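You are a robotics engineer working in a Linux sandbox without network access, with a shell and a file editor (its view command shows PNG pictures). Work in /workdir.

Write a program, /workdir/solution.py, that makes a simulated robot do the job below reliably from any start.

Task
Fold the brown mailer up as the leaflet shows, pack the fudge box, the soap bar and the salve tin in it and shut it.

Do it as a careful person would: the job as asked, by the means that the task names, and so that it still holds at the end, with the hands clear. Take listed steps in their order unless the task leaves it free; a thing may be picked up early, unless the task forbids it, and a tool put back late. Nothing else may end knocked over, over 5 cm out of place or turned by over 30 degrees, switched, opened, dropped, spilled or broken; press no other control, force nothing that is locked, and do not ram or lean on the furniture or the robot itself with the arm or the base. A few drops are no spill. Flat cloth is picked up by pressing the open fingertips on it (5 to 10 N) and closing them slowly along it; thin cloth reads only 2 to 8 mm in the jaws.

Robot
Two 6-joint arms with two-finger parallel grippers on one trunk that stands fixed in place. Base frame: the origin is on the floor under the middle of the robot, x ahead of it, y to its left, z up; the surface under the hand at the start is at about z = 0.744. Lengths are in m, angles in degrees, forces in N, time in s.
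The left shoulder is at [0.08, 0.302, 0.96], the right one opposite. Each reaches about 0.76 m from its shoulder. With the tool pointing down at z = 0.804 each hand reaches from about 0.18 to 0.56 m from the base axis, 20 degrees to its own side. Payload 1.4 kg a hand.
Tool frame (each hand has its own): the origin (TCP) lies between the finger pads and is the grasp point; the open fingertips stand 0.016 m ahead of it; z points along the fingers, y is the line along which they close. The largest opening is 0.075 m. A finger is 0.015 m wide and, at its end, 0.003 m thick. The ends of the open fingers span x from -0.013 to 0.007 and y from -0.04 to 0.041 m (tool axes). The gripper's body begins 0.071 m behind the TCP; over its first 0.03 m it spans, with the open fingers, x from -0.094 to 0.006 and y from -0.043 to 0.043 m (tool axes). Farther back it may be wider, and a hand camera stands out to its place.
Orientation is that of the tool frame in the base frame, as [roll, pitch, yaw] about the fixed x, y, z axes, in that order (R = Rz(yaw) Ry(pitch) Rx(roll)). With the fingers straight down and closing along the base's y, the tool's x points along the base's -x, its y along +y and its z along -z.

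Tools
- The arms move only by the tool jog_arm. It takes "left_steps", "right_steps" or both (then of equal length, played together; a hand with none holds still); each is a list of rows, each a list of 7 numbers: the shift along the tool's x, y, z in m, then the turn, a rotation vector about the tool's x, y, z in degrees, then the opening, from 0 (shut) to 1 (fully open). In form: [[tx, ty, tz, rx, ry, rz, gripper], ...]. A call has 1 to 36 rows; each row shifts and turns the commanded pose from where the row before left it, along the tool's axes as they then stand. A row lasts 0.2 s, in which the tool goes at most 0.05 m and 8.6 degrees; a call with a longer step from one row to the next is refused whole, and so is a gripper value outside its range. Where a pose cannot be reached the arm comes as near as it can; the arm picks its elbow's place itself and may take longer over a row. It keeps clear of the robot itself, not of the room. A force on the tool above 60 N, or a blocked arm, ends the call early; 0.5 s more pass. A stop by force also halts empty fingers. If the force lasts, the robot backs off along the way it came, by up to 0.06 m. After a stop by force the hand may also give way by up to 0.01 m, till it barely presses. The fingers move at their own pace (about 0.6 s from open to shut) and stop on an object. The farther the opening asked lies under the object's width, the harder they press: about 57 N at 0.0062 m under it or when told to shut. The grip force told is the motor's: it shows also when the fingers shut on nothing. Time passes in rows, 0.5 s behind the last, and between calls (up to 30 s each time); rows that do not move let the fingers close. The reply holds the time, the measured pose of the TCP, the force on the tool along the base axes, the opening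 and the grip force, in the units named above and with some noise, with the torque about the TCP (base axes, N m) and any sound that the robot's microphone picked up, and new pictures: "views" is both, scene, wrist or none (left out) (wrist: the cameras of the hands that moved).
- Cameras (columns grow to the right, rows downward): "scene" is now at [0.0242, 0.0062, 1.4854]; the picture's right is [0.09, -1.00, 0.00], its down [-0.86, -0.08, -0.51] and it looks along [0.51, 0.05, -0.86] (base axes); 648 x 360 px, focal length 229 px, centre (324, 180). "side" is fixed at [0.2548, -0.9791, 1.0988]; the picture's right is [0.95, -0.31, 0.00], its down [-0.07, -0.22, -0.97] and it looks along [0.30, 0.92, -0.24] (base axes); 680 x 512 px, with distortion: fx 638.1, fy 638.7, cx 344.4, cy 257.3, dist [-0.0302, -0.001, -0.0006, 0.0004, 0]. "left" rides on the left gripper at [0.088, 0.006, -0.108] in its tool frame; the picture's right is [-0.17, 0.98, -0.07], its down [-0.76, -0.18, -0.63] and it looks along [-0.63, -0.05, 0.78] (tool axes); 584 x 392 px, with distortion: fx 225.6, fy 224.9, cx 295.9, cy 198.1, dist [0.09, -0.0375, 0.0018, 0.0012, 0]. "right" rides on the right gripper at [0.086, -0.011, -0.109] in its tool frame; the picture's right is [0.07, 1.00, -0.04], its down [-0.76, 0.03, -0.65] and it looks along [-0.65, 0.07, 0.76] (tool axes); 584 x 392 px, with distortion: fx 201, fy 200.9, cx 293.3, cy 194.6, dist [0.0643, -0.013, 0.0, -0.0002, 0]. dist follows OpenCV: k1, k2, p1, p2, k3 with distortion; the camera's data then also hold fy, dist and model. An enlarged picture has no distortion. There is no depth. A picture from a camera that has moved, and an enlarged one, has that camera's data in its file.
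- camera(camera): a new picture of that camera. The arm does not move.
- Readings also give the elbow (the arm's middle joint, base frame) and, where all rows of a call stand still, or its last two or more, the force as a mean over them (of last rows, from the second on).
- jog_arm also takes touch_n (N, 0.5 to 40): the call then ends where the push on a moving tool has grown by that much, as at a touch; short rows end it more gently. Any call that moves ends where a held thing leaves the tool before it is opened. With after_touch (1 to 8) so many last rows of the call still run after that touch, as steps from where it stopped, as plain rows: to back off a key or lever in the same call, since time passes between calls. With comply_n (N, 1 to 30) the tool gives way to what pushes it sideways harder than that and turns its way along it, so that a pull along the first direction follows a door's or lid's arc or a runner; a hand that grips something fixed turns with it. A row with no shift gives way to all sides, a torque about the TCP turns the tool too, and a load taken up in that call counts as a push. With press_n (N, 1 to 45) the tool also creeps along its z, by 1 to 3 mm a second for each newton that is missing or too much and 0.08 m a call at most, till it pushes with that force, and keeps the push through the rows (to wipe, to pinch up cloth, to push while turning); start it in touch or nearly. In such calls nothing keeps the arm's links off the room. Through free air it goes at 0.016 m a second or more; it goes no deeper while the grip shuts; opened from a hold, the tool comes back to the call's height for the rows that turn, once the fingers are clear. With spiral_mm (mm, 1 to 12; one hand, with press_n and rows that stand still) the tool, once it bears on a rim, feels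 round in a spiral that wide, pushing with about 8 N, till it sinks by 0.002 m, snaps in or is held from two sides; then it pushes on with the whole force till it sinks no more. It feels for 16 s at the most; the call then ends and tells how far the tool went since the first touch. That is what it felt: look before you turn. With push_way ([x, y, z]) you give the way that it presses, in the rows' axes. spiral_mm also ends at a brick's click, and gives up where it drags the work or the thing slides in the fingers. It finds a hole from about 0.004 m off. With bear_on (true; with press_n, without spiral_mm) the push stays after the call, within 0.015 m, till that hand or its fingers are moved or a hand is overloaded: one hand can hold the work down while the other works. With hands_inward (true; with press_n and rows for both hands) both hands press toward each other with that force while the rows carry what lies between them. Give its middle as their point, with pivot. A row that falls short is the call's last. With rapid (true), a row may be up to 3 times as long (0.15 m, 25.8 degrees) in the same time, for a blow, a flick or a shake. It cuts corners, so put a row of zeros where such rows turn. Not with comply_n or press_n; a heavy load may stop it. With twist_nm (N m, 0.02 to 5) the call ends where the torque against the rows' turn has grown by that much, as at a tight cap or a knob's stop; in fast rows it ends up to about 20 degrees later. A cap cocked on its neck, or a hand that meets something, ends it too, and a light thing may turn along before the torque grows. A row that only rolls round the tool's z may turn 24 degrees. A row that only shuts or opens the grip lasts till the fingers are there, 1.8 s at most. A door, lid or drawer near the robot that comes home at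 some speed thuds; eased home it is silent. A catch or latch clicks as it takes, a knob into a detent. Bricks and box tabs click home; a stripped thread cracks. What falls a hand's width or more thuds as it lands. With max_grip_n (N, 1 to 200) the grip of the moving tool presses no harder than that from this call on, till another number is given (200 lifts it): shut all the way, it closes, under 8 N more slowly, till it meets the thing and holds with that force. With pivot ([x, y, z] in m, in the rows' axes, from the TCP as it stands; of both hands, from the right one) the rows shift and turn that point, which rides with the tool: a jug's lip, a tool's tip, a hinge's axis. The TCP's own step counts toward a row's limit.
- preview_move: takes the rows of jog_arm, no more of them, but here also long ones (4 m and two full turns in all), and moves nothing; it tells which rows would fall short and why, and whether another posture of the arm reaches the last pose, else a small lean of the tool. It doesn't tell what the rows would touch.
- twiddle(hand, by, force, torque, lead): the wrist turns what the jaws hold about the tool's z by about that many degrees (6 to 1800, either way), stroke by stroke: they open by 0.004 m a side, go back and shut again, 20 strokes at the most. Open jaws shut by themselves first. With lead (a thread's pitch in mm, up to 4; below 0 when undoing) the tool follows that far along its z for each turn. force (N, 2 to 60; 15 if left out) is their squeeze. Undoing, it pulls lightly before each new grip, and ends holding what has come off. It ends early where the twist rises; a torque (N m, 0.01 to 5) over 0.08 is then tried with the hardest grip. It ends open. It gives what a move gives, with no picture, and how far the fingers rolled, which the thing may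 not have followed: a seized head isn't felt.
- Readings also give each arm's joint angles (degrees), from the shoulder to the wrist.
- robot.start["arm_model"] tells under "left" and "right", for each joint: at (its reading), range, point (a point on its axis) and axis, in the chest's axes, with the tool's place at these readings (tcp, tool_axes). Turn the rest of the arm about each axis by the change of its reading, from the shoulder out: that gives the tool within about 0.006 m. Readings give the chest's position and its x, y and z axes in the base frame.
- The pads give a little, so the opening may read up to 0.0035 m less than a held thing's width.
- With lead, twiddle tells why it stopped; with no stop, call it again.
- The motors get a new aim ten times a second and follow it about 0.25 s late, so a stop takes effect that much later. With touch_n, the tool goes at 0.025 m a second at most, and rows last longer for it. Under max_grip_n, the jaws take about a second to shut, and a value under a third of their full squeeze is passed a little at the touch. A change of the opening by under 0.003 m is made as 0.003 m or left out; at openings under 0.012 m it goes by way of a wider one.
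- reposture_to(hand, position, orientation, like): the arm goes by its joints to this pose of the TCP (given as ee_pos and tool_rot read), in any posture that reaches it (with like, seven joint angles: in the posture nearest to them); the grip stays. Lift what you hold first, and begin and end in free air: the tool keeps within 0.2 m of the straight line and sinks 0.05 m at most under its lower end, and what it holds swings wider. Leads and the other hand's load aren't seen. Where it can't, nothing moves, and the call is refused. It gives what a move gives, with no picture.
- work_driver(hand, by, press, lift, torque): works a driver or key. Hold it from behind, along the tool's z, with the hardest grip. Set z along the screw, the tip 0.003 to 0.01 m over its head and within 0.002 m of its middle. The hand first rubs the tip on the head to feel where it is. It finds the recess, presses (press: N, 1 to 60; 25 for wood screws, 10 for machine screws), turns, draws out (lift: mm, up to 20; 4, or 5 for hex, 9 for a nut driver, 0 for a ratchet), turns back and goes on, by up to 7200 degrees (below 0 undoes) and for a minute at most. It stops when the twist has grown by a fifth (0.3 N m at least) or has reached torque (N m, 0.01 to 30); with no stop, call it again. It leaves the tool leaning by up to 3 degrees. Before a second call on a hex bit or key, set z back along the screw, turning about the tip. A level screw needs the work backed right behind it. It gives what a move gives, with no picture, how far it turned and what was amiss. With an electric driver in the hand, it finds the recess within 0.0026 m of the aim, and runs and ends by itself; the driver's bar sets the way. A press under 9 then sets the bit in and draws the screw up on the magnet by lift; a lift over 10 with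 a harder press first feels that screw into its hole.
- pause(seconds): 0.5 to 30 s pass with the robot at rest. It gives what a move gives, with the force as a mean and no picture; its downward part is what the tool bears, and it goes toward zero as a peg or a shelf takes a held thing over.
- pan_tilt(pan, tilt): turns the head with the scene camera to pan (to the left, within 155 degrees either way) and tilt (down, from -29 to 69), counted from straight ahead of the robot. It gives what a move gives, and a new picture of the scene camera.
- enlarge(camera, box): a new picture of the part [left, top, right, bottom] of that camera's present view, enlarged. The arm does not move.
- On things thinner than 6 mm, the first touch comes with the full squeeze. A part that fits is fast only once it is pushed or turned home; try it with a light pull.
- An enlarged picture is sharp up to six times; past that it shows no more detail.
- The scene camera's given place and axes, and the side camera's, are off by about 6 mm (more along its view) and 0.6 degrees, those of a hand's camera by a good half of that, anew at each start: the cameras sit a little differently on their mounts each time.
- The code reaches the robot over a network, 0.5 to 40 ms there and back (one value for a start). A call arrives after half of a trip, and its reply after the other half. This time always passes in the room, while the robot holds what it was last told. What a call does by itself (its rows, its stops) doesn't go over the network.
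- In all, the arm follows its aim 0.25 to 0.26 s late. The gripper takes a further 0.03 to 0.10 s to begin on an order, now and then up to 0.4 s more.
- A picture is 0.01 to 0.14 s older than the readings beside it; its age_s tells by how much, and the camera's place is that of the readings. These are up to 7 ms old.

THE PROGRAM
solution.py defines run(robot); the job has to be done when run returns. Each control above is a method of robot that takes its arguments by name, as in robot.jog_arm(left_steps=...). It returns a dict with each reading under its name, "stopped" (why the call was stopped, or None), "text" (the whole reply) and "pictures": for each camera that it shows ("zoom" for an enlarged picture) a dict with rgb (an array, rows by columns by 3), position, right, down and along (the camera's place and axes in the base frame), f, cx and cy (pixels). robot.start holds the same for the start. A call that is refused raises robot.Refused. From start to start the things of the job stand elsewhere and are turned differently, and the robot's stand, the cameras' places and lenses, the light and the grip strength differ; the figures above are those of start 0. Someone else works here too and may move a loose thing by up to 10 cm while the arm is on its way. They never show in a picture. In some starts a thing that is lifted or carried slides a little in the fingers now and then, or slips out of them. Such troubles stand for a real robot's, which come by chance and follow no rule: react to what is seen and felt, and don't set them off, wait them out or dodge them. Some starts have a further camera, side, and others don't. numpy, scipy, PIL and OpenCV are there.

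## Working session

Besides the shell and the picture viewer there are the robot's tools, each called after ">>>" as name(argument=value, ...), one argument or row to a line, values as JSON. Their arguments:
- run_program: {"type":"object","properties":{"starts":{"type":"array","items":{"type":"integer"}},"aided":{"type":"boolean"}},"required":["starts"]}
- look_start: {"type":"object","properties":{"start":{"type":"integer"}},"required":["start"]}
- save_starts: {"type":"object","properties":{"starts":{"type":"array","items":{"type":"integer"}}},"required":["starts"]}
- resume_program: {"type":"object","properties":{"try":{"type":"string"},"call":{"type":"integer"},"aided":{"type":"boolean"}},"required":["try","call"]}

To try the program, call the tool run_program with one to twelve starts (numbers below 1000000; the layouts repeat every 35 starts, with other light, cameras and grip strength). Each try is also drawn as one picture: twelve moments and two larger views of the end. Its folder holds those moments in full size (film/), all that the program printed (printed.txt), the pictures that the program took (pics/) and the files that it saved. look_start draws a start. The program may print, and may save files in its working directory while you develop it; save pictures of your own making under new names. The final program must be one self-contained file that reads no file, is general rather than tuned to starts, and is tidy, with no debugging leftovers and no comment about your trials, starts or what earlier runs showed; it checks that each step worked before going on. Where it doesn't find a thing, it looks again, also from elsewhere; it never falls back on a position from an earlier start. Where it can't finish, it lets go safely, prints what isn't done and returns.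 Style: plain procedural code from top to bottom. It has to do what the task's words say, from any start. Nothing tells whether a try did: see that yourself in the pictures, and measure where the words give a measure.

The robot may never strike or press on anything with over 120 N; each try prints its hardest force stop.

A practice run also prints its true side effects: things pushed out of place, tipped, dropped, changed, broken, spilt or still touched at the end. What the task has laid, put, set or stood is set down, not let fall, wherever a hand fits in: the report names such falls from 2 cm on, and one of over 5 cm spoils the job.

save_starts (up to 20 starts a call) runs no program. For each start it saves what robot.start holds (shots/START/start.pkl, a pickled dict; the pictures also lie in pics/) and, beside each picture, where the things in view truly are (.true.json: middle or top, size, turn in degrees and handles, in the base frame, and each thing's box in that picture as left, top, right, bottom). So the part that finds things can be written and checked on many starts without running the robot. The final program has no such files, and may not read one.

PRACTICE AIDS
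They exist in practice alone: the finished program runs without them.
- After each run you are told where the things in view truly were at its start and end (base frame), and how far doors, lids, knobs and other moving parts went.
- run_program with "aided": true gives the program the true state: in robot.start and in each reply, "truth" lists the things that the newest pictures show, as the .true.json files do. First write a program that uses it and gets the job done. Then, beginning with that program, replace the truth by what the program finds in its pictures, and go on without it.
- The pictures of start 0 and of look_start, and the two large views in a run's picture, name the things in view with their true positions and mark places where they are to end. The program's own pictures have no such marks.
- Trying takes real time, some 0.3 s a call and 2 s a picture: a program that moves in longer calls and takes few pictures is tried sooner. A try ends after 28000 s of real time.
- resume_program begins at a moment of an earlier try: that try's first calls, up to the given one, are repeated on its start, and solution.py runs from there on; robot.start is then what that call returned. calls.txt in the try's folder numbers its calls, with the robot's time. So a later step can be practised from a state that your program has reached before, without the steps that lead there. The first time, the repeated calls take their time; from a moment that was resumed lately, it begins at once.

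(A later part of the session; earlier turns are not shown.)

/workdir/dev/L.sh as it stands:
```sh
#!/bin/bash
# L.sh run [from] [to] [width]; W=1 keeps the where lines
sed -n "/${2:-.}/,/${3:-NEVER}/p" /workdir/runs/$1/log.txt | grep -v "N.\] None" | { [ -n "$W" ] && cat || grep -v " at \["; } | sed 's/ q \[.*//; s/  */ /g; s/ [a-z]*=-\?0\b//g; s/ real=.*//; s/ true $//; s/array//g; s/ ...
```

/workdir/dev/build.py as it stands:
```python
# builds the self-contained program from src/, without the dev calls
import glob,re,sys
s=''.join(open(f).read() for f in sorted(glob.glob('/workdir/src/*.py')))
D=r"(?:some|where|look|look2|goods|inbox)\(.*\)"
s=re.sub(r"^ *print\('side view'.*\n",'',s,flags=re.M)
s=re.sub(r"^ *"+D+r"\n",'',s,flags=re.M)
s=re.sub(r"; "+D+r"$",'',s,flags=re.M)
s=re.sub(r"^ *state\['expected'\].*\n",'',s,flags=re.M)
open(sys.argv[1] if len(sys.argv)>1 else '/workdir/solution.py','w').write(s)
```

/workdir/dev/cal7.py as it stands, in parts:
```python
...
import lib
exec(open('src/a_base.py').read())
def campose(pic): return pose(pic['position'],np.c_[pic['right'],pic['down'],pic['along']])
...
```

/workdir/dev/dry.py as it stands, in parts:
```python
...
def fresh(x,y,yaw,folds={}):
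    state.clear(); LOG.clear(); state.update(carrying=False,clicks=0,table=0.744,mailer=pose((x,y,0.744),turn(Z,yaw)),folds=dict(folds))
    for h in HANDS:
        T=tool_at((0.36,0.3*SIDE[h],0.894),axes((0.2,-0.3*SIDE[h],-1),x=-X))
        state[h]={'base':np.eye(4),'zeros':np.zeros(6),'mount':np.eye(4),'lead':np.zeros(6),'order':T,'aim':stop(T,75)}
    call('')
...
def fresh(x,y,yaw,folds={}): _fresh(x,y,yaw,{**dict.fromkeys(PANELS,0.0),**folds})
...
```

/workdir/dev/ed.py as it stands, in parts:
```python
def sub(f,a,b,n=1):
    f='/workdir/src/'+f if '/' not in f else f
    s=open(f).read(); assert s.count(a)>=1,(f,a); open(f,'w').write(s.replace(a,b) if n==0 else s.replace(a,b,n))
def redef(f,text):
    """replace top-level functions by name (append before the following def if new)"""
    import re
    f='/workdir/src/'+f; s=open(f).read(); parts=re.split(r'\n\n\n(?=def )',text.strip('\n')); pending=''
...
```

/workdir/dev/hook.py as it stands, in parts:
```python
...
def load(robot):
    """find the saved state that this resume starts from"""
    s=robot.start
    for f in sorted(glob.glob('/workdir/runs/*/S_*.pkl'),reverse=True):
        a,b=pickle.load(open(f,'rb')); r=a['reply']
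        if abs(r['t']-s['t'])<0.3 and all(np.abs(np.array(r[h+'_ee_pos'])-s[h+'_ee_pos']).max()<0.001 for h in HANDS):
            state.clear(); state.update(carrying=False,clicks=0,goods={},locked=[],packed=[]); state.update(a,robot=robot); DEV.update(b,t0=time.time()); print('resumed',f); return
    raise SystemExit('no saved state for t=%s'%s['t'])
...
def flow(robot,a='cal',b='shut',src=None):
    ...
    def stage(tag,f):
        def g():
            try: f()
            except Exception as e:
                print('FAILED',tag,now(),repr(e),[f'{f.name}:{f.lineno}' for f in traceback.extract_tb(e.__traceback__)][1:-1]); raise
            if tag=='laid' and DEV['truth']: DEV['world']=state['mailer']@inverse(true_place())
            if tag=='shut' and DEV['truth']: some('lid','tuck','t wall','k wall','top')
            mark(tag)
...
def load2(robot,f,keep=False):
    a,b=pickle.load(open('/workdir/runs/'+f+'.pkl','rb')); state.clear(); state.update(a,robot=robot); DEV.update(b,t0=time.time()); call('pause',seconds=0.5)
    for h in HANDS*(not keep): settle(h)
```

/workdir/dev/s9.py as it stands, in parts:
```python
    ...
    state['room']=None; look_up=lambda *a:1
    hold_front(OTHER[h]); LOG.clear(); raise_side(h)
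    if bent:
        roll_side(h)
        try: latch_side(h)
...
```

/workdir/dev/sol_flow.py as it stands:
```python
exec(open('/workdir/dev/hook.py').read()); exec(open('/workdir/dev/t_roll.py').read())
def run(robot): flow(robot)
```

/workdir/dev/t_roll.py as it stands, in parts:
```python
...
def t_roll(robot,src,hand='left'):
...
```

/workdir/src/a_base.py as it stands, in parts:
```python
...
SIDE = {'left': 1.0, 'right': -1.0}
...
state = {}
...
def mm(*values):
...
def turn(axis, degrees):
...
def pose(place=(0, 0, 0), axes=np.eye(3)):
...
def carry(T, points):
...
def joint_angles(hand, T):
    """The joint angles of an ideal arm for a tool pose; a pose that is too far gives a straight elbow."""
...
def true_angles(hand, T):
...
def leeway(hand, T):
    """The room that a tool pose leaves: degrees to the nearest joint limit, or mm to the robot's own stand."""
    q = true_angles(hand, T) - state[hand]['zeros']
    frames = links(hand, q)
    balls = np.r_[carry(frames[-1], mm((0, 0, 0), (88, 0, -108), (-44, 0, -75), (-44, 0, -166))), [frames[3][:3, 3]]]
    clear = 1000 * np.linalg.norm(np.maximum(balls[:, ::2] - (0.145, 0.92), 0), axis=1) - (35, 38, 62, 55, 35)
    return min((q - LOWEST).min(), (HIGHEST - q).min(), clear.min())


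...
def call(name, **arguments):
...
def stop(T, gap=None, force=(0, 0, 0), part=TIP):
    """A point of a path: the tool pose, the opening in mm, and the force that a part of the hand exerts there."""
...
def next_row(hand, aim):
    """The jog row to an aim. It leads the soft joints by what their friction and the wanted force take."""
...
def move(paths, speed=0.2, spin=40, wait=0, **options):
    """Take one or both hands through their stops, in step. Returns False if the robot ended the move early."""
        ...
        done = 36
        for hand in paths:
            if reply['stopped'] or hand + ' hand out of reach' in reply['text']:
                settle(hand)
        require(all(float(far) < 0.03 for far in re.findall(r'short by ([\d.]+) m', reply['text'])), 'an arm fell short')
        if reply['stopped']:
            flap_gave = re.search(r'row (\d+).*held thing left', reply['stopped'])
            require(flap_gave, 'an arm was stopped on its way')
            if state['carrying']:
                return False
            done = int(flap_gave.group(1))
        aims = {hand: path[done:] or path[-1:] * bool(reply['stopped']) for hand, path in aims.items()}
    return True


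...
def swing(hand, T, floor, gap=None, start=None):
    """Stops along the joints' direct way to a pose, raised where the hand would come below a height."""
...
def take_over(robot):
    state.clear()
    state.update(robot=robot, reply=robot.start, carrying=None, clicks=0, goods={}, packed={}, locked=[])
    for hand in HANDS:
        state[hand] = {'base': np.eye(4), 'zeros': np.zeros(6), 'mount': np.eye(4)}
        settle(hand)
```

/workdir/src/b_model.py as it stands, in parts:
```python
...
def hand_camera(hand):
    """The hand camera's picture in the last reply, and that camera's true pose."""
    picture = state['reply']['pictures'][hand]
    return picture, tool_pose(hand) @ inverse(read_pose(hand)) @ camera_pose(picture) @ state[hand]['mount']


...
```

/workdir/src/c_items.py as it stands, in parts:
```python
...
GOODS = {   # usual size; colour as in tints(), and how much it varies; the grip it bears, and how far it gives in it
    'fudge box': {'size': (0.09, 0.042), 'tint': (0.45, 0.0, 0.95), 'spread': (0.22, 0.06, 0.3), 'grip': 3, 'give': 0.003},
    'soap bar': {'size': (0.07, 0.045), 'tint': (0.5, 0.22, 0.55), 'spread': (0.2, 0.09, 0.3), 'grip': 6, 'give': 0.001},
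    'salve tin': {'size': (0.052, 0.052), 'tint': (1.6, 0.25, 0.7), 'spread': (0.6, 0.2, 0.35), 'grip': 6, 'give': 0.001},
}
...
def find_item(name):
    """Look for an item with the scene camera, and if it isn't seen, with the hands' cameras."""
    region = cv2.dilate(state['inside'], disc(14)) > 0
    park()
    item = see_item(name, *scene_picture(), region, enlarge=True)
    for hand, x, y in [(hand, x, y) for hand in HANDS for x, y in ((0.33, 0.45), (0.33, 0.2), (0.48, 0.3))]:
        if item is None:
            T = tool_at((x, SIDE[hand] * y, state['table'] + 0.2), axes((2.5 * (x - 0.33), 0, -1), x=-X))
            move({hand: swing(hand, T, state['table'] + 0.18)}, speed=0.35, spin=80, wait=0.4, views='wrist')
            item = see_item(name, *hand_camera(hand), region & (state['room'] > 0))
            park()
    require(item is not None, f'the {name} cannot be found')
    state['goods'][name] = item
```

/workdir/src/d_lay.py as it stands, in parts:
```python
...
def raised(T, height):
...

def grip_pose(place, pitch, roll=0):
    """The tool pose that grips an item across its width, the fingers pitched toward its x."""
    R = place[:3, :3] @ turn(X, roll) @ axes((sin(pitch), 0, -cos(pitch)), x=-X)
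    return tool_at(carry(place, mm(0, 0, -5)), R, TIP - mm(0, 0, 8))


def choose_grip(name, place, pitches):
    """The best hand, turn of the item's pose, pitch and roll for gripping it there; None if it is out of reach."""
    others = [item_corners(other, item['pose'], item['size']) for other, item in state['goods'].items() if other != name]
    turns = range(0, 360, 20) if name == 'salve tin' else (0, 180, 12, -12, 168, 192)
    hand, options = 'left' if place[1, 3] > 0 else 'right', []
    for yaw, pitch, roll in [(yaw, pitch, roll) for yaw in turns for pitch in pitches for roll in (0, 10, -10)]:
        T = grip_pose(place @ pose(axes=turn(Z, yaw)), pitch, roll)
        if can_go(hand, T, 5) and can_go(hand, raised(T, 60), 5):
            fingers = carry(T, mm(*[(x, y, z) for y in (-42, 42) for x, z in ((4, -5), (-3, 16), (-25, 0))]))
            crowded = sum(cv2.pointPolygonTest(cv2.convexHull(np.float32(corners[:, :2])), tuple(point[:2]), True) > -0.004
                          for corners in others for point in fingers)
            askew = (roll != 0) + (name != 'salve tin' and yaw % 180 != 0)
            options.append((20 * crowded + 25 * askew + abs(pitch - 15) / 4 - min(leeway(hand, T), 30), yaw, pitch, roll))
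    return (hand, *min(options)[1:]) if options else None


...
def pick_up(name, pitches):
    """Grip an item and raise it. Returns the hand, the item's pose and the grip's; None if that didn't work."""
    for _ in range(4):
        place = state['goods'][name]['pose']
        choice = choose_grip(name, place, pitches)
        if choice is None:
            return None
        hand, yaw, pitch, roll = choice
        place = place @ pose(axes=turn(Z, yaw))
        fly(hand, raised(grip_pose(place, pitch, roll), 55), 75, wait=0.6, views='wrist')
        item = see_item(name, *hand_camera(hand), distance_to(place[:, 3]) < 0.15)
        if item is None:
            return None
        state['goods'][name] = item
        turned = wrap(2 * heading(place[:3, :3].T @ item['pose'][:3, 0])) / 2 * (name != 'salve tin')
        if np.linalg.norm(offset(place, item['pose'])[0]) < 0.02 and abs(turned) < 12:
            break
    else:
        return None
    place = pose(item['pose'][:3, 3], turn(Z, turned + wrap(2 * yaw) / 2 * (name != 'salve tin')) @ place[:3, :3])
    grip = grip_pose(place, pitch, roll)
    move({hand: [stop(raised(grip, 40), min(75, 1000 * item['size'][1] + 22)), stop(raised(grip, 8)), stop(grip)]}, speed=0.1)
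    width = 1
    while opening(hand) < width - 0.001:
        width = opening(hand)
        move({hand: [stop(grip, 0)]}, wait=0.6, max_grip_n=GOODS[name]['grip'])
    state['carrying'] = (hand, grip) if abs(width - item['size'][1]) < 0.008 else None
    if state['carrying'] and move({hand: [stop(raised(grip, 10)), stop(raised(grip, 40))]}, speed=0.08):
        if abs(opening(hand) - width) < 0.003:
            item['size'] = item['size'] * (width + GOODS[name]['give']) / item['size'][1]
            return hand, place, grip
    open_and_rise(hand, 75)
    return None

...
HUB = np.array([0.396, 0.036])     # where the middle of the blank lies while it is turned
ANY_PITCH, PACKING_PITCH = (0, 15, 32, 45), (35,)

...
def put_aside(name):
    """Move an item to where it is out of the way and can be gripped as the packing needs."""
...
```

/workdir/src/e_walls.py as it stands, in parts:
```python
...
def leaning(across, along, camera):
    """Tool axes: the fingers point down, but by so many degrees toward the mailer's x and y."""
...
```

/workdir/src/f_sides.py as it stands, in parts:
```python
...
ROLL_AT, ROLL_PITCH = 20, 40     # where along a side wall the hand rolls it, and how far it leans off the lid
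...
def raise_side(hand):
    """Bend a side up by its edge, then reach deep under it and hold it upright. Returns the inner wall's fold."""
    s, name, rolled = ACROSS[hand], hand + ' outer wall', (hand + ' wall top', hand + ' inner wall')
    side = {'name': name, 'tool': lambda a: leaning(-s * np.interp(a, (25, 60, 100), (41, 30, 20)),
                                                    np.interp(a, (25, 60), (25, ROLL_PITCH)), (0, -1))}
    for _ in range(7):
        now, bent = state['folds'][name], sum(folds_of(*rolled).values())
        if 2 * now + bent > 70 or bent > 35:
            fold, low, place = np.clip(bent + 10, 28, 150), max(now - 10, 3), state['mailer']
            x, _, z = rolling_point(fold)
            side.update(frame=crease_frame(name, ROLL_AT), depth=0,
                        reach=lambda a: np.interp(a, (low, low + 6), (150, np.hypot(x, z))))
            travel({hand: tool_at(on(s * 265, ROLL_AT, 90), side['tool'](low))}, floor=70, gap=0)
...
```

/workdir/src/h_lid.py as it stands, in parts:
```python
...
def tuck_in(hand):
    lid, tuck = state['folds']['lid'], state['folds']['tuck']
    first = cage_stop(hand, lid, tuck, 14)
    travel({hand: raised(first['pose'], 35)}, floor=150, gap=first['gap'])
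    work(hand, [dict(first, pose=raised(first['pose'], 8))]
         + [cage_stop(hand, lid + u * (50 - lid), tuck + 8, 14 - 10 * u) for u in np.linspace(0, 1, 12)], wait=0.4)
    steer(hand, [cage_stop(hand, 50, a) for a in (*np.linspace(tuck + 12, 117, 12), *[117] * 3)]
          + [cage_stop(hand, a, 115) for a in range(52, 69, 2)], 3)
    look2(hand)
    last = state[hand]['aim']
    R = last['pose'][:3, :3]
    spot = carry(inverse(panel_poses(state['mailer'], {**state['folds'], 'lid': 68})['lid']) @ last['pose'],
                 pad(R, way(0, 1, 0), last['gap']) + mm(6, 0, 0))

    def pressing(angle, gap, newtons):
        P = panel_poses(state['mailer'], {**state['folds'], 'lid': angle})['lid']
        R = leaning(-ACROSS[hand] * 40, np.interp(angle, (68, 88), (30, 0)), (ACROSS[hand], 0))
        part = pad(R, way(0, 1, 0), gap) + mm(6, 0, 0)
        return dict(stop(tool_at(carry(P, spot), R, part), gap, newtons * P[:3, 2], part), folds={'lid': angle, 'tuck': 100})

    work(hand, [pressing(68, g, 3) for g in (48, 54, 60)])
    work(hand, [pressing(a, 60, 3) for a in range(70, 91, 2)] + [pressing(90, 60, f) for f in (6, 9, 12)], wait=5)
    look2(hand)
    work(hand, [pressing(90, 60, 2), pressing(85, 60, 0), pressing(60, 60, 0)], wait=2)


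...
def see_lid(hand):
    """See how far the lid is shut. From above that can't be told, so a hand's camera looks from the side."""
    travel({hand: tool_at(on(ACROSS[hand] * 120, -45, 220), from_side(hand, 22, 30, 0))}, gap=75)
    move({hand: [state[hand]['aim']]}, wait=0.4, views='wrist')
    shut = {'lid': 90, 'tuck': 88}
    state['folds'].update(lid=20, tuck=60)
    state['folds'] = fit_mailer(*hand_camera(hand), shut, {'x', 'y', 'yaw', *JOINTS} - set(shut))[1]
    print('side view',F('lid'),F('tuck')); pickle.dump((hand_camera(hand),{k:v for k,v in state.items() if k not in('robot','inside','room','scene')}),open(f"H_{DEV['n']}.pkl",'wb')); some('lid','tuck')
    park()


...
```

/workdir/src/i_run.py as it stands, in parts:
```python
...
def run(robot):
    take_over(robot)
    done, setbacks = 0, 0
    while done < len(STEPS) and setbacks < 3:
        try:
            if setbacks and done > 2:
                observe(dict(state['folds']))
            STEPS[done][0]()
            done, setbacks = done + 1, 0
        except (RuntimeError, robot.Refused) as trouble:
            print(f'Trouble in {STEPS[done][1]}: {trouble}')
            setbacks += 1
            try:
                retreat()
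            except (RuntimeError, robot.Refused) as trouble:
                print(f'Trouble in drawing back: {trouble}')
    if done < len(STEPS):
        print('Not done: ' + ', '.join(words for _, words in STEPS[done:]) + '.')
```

```bash
cd /workdir && python3 - <<'E'
exec(open('dev/ed.py').read())
sub('a_base.py',"""    balls = np.r_[carry(frames[-1], mm((0, 0, 0), (88, 0, -108), (-44, 0, -75), (-44, 0, -166))), [frames[3][:3, 3]]]
    clear = 1000 * np.linalg.norm(np.maximum(balls[:, ::2] - (0.145, 0.92), 0), axis=1) - (35, 38, 62, 55, 35)
""","""    balls = carry(frames[-1], mm((0, 0, 0), (88, 0, -108), (-50, 20, -46), (-50, -20, -46), (-44, 0, -166)))
    beyond = np.abs(np.r_[balls, [frames[3][:3, 3]]]) - (0.145, 0.42, 0.92)
    clear = 1000 * np.linalg.norm(np.maximum(beyond, 0), axis=1) - (35, 38, 62, 62, 55, 35)
""")
E
cat > /tmp/a.py <<'E'
exec(open('/workdir/dev/dry.py').read())
import pickle
fresh(0.4,0,0); D=pickle.load(open('/workdir/runs/147_start161/P.pkl','rb'))
B=np.array(['body' in d[3] for d in D]); L=np.array([leeway(d[0],d[1]) for d in D])
print('bad&lee>5',(B&(L>5)).sum(),'ok&lee<5',(~B&(L<5)).sum(),'of ok',(~B).sum())
for d,b,l in zip(D,B,L):
    if b and l>5:
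        P=carry(d[1],mm((88,0,-108),(-44,0,-75),(-44,0,-166)))*(1,SIDE[d[0]],1)*1000
        print(round(l),np.round(joint_angles(d[0],d[1])).astype(int),P.astype(int).tolist(),re.findall(r'short by ([\d.]+)',d[3])[-1])
E
python3 /tmp/a.py; cat dev/q2.py | head -40
```

```text
bad&lee>5 13 ok&lee<5 84 of ok 541
9 [ 61  25 122  45 112 -69] [[302, 146, 956], [227, 68, 872], [206, 38, 955]] 0.012
13 [-39  17 149  17  74  92] [[316, 323, 894], [235, 409, 827], [224, 432, 915]] 0.015
9 [-11  10 157  19  54 -84] [[192, 396, 799], [233, 277, 849], [230, 331, 922]] 0.013
12 [-35   3 140  46  81 -91] [[159, 518, 913], [233, 405, 901], [237, 424, 989]] 0.008
8 [ 20   9 152  21  89 -95] [[294, 352, 872], [237, 232, 843], [241, 233, 933]] 0.006
6 [  7   5 160   7 121  66] [[188, 210, 809], [250, 324, 850], [234, 279, 928]] 0.005
17 [-31  11 152  12  96 -87] [[160, 521, 883], [236, 418, 836], [234, 406, 927]] 0.023
5 [  27   12  146   26   79 -113] [[342, 278, 853], [240, 189, 848], [253, 202, 937]] 0.006
7 [-18   1 160  10  99  53] [[189, 242, 853], [232, 371, 848], [224, 353, 937]] 0.011
6 [-18   7 148  33 115 -60] [[148, 464, 956], [229, 395, 871], [251, 363, 953]] 0.021
8 [-10  25 146  24 113 -68] [[193, 460, 902], [238, 367, 814], [265, 336, 895]] 0.013
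7 [-33   7 142  37 107 -43] [[107, 454, 949], [224, 439, 882], [246, 421, 968]] 0.021
16 [-52  17 144  20  82  42] [[219, 348, 882], [213, 476, 837], [204, 483, 927]] 0.018
# offline planner check on all layouts
import pickle,json,sys
from multiprocessing import Pool
exec(open('/workdir/dev/dry.py').read())
a,_=pickle.load(open('runs/117_start75/S_clear.pkl','rb'))
def one(n):
    state.update(a); t=json.load(open(glob.glob(f'shots/{n}/pics/*scene.true.json')[0])); t=t if isinstance(t,list) else t['things']
    b=[x for x in t if x['name']=='brown mailer'][0]; state['mailer']=pose((*b['centre'][:2],state['table']),turn(Z,b['yaw'])); state['room']=state['room']*0+1
    for k in range(20):
        if astray(wall_place())<1 or plan_push(wall_place(),[]) is None: break
        state['mailer']=state['expected']
    return f'{n}:{k}'+('' if astray(wall_place())<1.5 else f'!{astray(wall_place()):.1f}')
print(*Pool(4).map(one,range(35)))
```

```bash
cd /workdir && python3 - <<'E'
exec(open('dev/ed.py').read())
sub('a_base.py',"""    balls = carry(frames[-1], mm((0, 0, 0), (88, 0, -108), (-50, 20, -46), (-50, -20, -46), (-44, 0, -166)))
    beyond = np.abs(np.r_[balls, [frames[3][:3, 3]]]) - (0.145, 0.42, 0.92)
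    clear = 1000 * np.linalg.norm(np.maximum(beyond, 0), axis=1) - (35, 38, 62, 62, 55, 35)
""","""    balls = np.r_[carry(frames[-1], mm((0, 0, 0), (88, 0, -108), (-44, 0, -75), (-44, 0, -166))), [frames[3][:3, 3]]]
    clear = 1000 * np.linalg.norm(np.maximum(balls[:, ::2] - (0.145, 0.92), 0), axis=1) - (35, 38, 62, 55, 35)
""")
E
cat > dev/cover.py <<'E'
exec(open('/workdir/dev/dry.py').read())
import json
fresh(0.4,0,0); state['goods']={}; look_up=lambda *a:np.ones(1)
v=[820,-64,20,-44,72,41,31,82,45,143,416,-37]
def clear(T):
    P=carry(T,mm((v[1],v[2],v[3]),(v[11],-v[2],v[3]),(88,0,-108),(0,45,0),(0,-45,0),(-44,0,-166)))*1000
    return (np.linalg.norm(np.maximum(np.abs(P)-(v[9],v[10],v[0]),0),axis=1)-(v[4],v[4],v[5],v[6],v[6],v[7])).min()
def in_reach(hand,T): return clear(T)>8 and clear(raised(T,55))>8
P=[]
for n in range(35):
    T={}
    for f in glob.glob(f'shots/{n}/pics/*.true.json'):
        t=json.load(open(f)); t=t if isinstance(t,list) else t['things']; T.update({x['name']:x for x in t})
    for g in GOODS:
        if g in T: P.append((n,g,*T[g]['centre'][:2],T[g]['yaw']))
for n,g,x,y,a in P:
    pl=pose((x,y,0.764),turn(Z,a)); c=choose_grip(g,pl,PACKING_PITCH)
    if c is None: print(n,g,x,y,a,choose_grip(g,pl,(-32,-18,0,15,32,45)))
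for x in (0.19,0.21,0.23,0.25,0.28):
    print(x,*[''.join('x' if choose_grip('soap bar',pose((x,y,0.764),turn(Z,a)),(-32,-18,0,15,32,45)) else '.' for a in range(0,180,20)) for y in (0.15,0.25,0.3,0.35,0.45,0.55)])
print(sorted(round(p[2],2) for p in P)[:16])
E
python3 - <<'E'
exec(open('/workdir/dev/ed.py').read())
sub('d_lay.py','''    return (hand, *min(options)[1:]) if options else None
''','''    for _, yaw, pitch, roll in sorted(options)[:60]:
        if in_reach(hand, grip_pose(place @ pose(axes=turn(Z, yaw)), pitch, roll)):
            return hand, yaw, pitch, roll
    return None
''')
sub('d_lay.py','''def grip_pose(''','''def in_reach(hand, T):
    """Whether the robot lets the open hand come down to a tool pose, and to one a little nearer to its body."""
    arm, near = dict(state[hand]), pose(-0.008 * X) @ T
    rows = [next_row(hand, aim) for aim in swing(hand, raised(near, 55), state['table'] + 0.055, 75) + [stop(near, 75)]]
    state[hand] = arm
    return 'fall short' not in call('preview_move', **{hand + '_steps': rows})['text']


def grip_pose(''')
E
python3 dev/cover.py
```

```text
5 soap bar 0.28 0.287 15.0 ('left', 0, -18, 0)
8 fudge box 0.269 0.498 164.0 ('left', 180, -18, 0)
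29 soap bar 0.293 0.428 -20.0 ('left', 0, -18, 0)
31 salve tin 0.723 0.325 106.0 ('left', 260, 45, 0)
34 soap bar 0.232 0.282 13.0 ('left', 0, -32, 0)
0.19 ......... ......... ......... ......... .xxxx.... .xxxxxxxx
0.21 xxx....xx xxx....xx xxx....xx xxx....xx xxxxxx.xx xxxxxxxxx
0.23 xxxxxxxxx xxxxxxxxx xxxxxxxxx xxxxxxxxx xxxxxxxxx xxxxxxxxx
0.25 xxxxxxxxx xxxxxxxxx xxxxxxxxx xxxxxxxxx xxxxxxxxx xxxxxxxxx
0.28 xxxxxxxxx xxxxxxxxx xxxxxxxxx xxxxxxxxx xxxxxxxxx xxxxxxxxx
[0.21, 0.23, 0.23, 0.25, 0.26, 0.27, 0.27, 0.28, 0.28, 0.28, 0.29, 0.29, 0.3, 0.3, 0.3, 0.3]
```

```bash
cd /workdir && python3 - <<'E'
exec(open('/workdir/dev/ed.py').read())
sub('d_lay.py',"(0, 15, 32, 45), (35,)","(-30, -15, 0, 15, 32, 45), (35,)")
sub('d_lay.py',", wait=0.6, views='wrist')",", wait=0.4)")
sub('c_items.py',", wait=0.4, views='wrist')",", wait=0.4)")
sub('h_lid.py',"    move({hand: [state[hand]['aim']]}, wait=0.4, views='wrist')\n","    move({hand: [state[hand]['aim']]}, wait=0.2)\n")
sub('b_model.py',"wait=0.4, views='wrist')\n            picture = state['reply']['pictures'][hand]","wait=0.4)\n            picture = hand_camera(hand)[0]")
sub('b_model.py','''    """The hand camera's picture in the last reply, and that camera's true pose."""
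    picture = state['reply']['pictures'][hand]''','''    """A picture from a hand's camera, and that camera's true pose."""
    picture = call('camera', camera=hand)['pictures'][hand]''')
sub('d_lay.py',"max_grip_n=GOODS[name]['grip'])","max_grip_n=GOODS[name]['grip'] * (1 + min(state['slips'], 2) / 3))")
sub('a_base.py',"            if state['carrying']:\n","            if state['carrying']:\n                state['slips'] += 1\n")
sub('a_base.py',"clicks=0, goods","clicks=0, slips=0, goods")
sub('i_run.py',"except (RuntimeError, robot.Refused) as","except Exception as",0)
sub('/workdir/dev/hook.py',"clicks=0,goods","clicks=0,slips=0,goods")
sub('/workdir/dev/hook.py',"state.clear(); state.update(a,robot=robot)","state.clear(); state.update(a,robot=robot,slips=0)")
E
grep -n "views=" src/*.py
cat > /tmp/a.py <<'E'
exec(open('/workdir/dev/cover.py').read().split('P=[]')[0].replace("; look_up=lambda *a:np.ones(1)",""))
import pickle
state.update(pickle.load(open('/workdir/runs/142_start104/S_box.pkl','rb'))[0])
name='soap bar'; it=state['goods'][name]; c=choose_grip(name,it['pose'],ANY_PITCH); print(c)
place=it['pose']@pose(axes=turn(Z,c[1])); pick_up=lambda *a:(c[0],place,grip_pose(place,c[2],c[3])); fly=lambda *a:True; find_item=lambda n:None
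def set_down(h,T): print(T[:3,3],true_angles(h,T))
put_aside(name)
E
python3 /tmp/a.py; sed -i 's/raise_side(h)$/f=raise_side(h)/; s/roll_side(h)/roll_side(h,f)/' dev/s9.py; python3 dev/s9.py
```

```text
('left', 180, -30, 0)
[0.301 0.406 0.766] [-32.236  51.602  95.472  61.9    79.865  19.519]Traceback (most recent call last):
  File "/workdir/dev/s9.py", line 7, in <module>
    hold_front(OTHER[h]); LOG.clear(); f=raise_side(h)
                                         ~~~~~~~~~~^^^
  File "/workdir/src/f_sides.py", line 111, in raise_side
    scoop_flap(hand, side, 90, now + 12)
    ~~~~~~~~~~^^^^^^^^^^^^^^^^^^^^^^^^^^
  File "<string>", line 71, in g
  File "/workdir/src/e_walls.py", line 146, in scoop_flap
    beside = push_flap(flap, low, 0, 21)
  File "/workdir/src/e_walls.py", line 137, in push_flap
    need = load * 1000 * flap['moment'] / radius
                         ~~~~^^^^^^^^^^
KeyError: 'moment'
```

```bash
cd /workdir && python3 - <<'E'
exec(open('/workdir/dev/ed.py').read())
sub('f_sides.py',"""    side = {'name': name, 'tool': lambda a: leaning(-s * np.interp(a, (25, 60, 100), (41, 30, 20)),
                                                    np.interp(a, (25, 60), (25, ROLL_PITCH)), (0, -1))}""",
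"""    side = {'name': name, 'moment': 0.15, 'tool': lambda a: leaning(-s * np.interp(a, (25, 60, 100), (41, 30, 20)),
                                                                    np.interp(a, (25, 60), (25, ROLL_PITCH)), (0, -1))}""")
E
python3 dev/s9.py; cp dev/sol_flow.py solution.py
```

```text
lift_flap left 37 leeway 37 [-10, 8, 112, 51, 72, -7] hands 156 table 40 {'left wing': 8}
lift_flap right 23 leeway 49 [33, 32, 126, 23, 71, -53] hands 161 table 70 {'front wall': 0}
scoop_flap left 45 leeway 37 [11, 16, 138, -20, 66, 31] hands 79 table 18 {}
scoop_flap right 27 leeway 49 [33, 32, 126, 23, 71, -53] hands 79 table 70 {'front wall': 0}
None left 16 leeway 31 [-7, -21, 144, 12, 79, 31] hands 100 table 105 {}
None left 22 leeway 31 [-7, -21, 144, 12, 79, 31] hands 100 table 64 {}
scoop_flap left 43 leeway 37 [11, 16, 138, -20, 66, 31] hands 79 table 18 {}
scoop_flap right 27 leeway 49 [33, 32, 126, 23, 71, -53] hands 79 table 70 {'front wall': 0}
roll_side left 24 leeway 41 [26, 14, 134, -15, 85, 36] hands 52 table 53 {'left back ear': 7}
roll_side right 24 leeway 49 [32, 32, 126, 26, 74, -53] hands 56 table 70 {'front wall': 0}
latch_side left 270 leeway 18 [36, 40, 134, -8, 113, 28] hands 18 table 7 {'front wall': 9, 'left front ear': 0, 'left back ear': 0, 'ARM left inner wall': 2, 'ARM left front tab': -1}
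latch_side right 270 leeway 49 [33, 32, 126, 25, 70, -53] hands 38 table 70 {'front wall': 0}
lift_flap right 37 leeway 37 [-10, 8, 112, 51, 72, -7] hands 156 table 40 {'right wing': 8}
lift_flap left 23 leeway 49 [33, 32, 126, 23, 71, -53] hands 161 table 70 {'front wall': 0}
scoop_flap right 45 leeway 37 [11, 16, 138, -20, 66, 31] hands 79 table 18 {}
scoop_flap left 27 leeway 49 [33, 32, 126, 23, 71, -53] hands 79 table 70 {'front wall': 0}
None right 16 leeway 31 [-7, -21, 144, 12, 79, 31] hands 100 table 105 {}
None right 22 leeway 31 [-7, -21, 144, 12, 79, 31] hands 100 table 64 {}
scoop_flap right 43 leeway 37 [11, 16, 138, -20, 66, 31] hands 79 table 18 {}
scoop_flap left 27 leeway 49 [33, 32, 126, 23, 71, -53] hands 79 table 70 {'front wall': 0}
roll_side right 24 leeway 41 [26, 14, 134, -15, 85, 36] hands 52 table 53 {'right back ear': 7}
roll_side left 24 leeway 49 [32, 32, 126, 26, 74, -53] hands 56 table 70 {'front wall': 0}
latch_side right 270 leeway 18 [36, 40, 134, -8, 113, 28] hands 18 table 7 {'front wall': 9, 'right front ear': 0, 'right back ear': 0, 'ARM right inner wall': 2, 'ARM right front tab': -1}
latch_side left 270 leeway 49 [33, 32, 126, 25, 70, -53] hands 38 table 70 {'front wall': 0}
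```

```bash
cd /workdir && cat > solution.py <<'E'
exec(open('/workdir/dev/hook.py').read()); exec(open('/workdir/dev/t_roll.py').read())
def run(robot): flow(robot,'box','box',src='142_start101/S_ears')
E
cat > dev/B.sh <<'E'
#!/bin/bash
# B.sh run : compact box-stage log
/workdir/dev/L.sh $1 "${2:-SAVED ears}" "SAVED box" 260 | grep -vE "^slide|right_back|^release|SAVED" | sed 's/ | err [^ ]*//; s/moved [^ ]* //; s/ [lr][fb]e=[0-9]*//g; s/ t=[0-9]*//; s/raise_side/RS/; s/NOTE ..heard: //; s/.. None//; s/., .stopped in row.*//; s/ lag / /g' | tr '\n' '/' | cut -c1-${3:-1500}; echo
E
chmod +x dev/B.sh
```

```text
(no output)
```

>>> resume_program(
  try="142_start101",
  call=252,
  aided=true,
)

```text
start 101: the program ran to its end; ended at 530 s after 120 calls; force stops 0; side effects: none; picture: runs/148_start101/film.png
truly, at the start (base frame, m): brown mailer middle [0.453, 0.089, 0.735], turned -79.0 degrees; fudge box middle [0.478, 0.408, 0.743], turned -63.0 degrees; brown mailer inside top [0.457, 0.089, 0.736], turned -79.0 degrees; soap bar middle [0.345, -0.313, 0.743], turned -117.0 degrees; salve tin middle [0.723, 0.325, 0.743], turned 106.0 degrees; brown mailer right front ear middle [0.387, -0.047, 0.735], turned to -0.0 degrees (shut 90.0, open 0.0); brown mailer left front ear middle [0.342, 0.191, 0.735], turned to -0.0 degrees (shut 90.0, open 0.0); brown mailer front wall middle [0.363, 0.071, 0.735], turned to 0.0 degrees (shut 90.0, open 0.0); brown mailer left wall top middle [0.421, 0.253, 0.735], turned to 0.0 degrees (shut 90.0, open 0.0); brown mailer left outer wall middle [0.428, 0.217, 0.735], turned to -0.0 degrees (shut 90.0, open 0.0); brown mailer left inner wall middle [0.415, 0.287, 0.735], turned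 to 0.0 degrees (shut 90.0, open 0.0); brown mailer right outer wall middle [0.478, -0.04, 0.735], turned to -0.0 degrees (shut 90.0, open 0.0); brown mailer right wall top middle [0.485, -0.075, 0.735], turned to 0.0 degrees (shut 90.0, open 0.0); brown mailer left back ear middle [0.519, 0.225, 0.735], turned to 0.0 degrees (shut 90.0, open 0.0); brown mailer right inner wall middle [0.491, -0.11, 0.735], turned to 0.0 degrees (shut 90.0, open 0.0); brown mailer back wall middle [0.543, 0.106, 0.735], turned to -0.0 degrees (shut 90.0, open 0.0)
truly, at the end (base frame, m): brown mailer middle [0.413, 0.002, 0.735], turned -92.0 degrees; fudge box middle [0.472, 0.451, 0.743], turned -63.0 degrees; brown mailer inside top [0.417, 0.002, 0.736], turned -92.0 degrees; soap bar middle [0.345, -0.313, 0.743], turned -117.0 degrees; salve tin middle [0.723, 0.325, 0.743], turned 106.0 degrees; brown mailer right lid wing middle [0.47, -0.111, 0.858], turned to -0.0 degrees (shut 90.0, open 0.0); brown mailer right wall top middle [0.41, -0.093, 0.8], turned to 89.9 degrees (shut 90.0, open 0.0); brown mailer right outer wall middle [0.41, -0.097, 0.768], turned to 89.6 degrees (shut 90.0, open 0.0); brown mailer right inner wall middle [0.41, -0.09, 0.768], turned to 89.4 degrees (shut 90.0, open 0.0); brown mailer right back ear middle [0.443, -0.094, 0.766], turned to 89.5 degrees (shut 90.0, open 0.0); brown mailer left wall top middle [0.416, 0.097, 0.8], turned to 92.3 degrees (shut 90.0, open 0.0); brown mailer left front ear middle [0.383, 0.098, 0.767], turned to 89.5 degrees (shut 90.0, open 0.0); brown mailer left outer wall middle [0.416, 0.1, 0.768], turned to 89.6 degrees (shut 90.0, open 0.0); brown mailer left lid wing middle [0.477, 0.111, 0.858], turned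 to 0.1 degrees (shut 90.0, open 0.0); brown mailer left inner wall middle [0.416, 0.093, 0.768], turned to 87.1 degrees (shut 90.0, open 0.0); brown mailer lid middle [0.473, 0.0, 0.857], turned to 0.1 degrees (shut 90.0, open 0.0)
truly, parts that move: brown mailer right front ear turns from 90 (shut) to 0 (open) degrees: -0 at the start, -75.3 to 160.2 on the way, 89.5 at the end; brown mailer left front ear turns from 90 (shut) to 0 (open) degrees: -0 at the start, -75.3 to 163.7 on the way, 89.5 at the end; brown mailer front wall turns from 90 (shut) to 0 (open) degrees: 0 at the start, 0 to 160.4 on the way, 89.2 at the end; brown mailer left wall top turns from 90 (shut) to 0 (open) degrees: 0 at the start, 0 to 98.5 on the way, 92.3 at the end; brown mailer left outer wall turns from 90 (shut) to 0 (open) degrees: -0 at the start, -0 to 90.4 on the way, 89.6 at the end; brown mailer left inner wall turns from 90 (shut) to 0 (open) degrees: 0 at the start, 0 to 109.7 on the way, 87.1 at the end; brown mailer right outer wall turns from 90 (shut) to 0 (open) degrees: -0 at the start, -0 to 90.4 on the way, 89.6 at the end; brown mailer right wall top turns from 90 (shut) to 0 (open) degrees: 0 at the start, -0.4 to 98.6 on the way, 89.9 at the end
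```

```bash
cd /workdir && dev/B.sh 148_start101 .
```

```text
 lwt=2 liw=12/RS 283 low=39 lwt=6 liw=6 true liw=12 rwt=1/RS 291 low=88 lwt=16 liw=24 true/295 -11,44 -1,2 g21 89 98 63 | 299 -16,31 6,-7 g9 90 69 109 | 301 click, click/303 -12,10 6,-0 g10 90 88 92 | release 313 true rwt=1/ lwt=92 low=90 liw=87/ rwt=11 riw=8/RS 338 row=39 rwt=9 riw=4 true riw=8/RS 346 row=88 rwt=16 riw=24 true rwt=23 riw=14/350 -11,47 -2,-0 g23 89 98 63 | 354 -15,30 5,-7 g9 90 70 110 | 356 click, click/358 -11,16 6,-4 g10 90 81 100 | release 368 true/ row=90 rwt=90 riw=89/
```

```bash
cd /workdir && cp dev/sol_flow.py solution.py; mkdir -p hist; python3 dev/build.py hist/149.py
```

```text
(no output)
```

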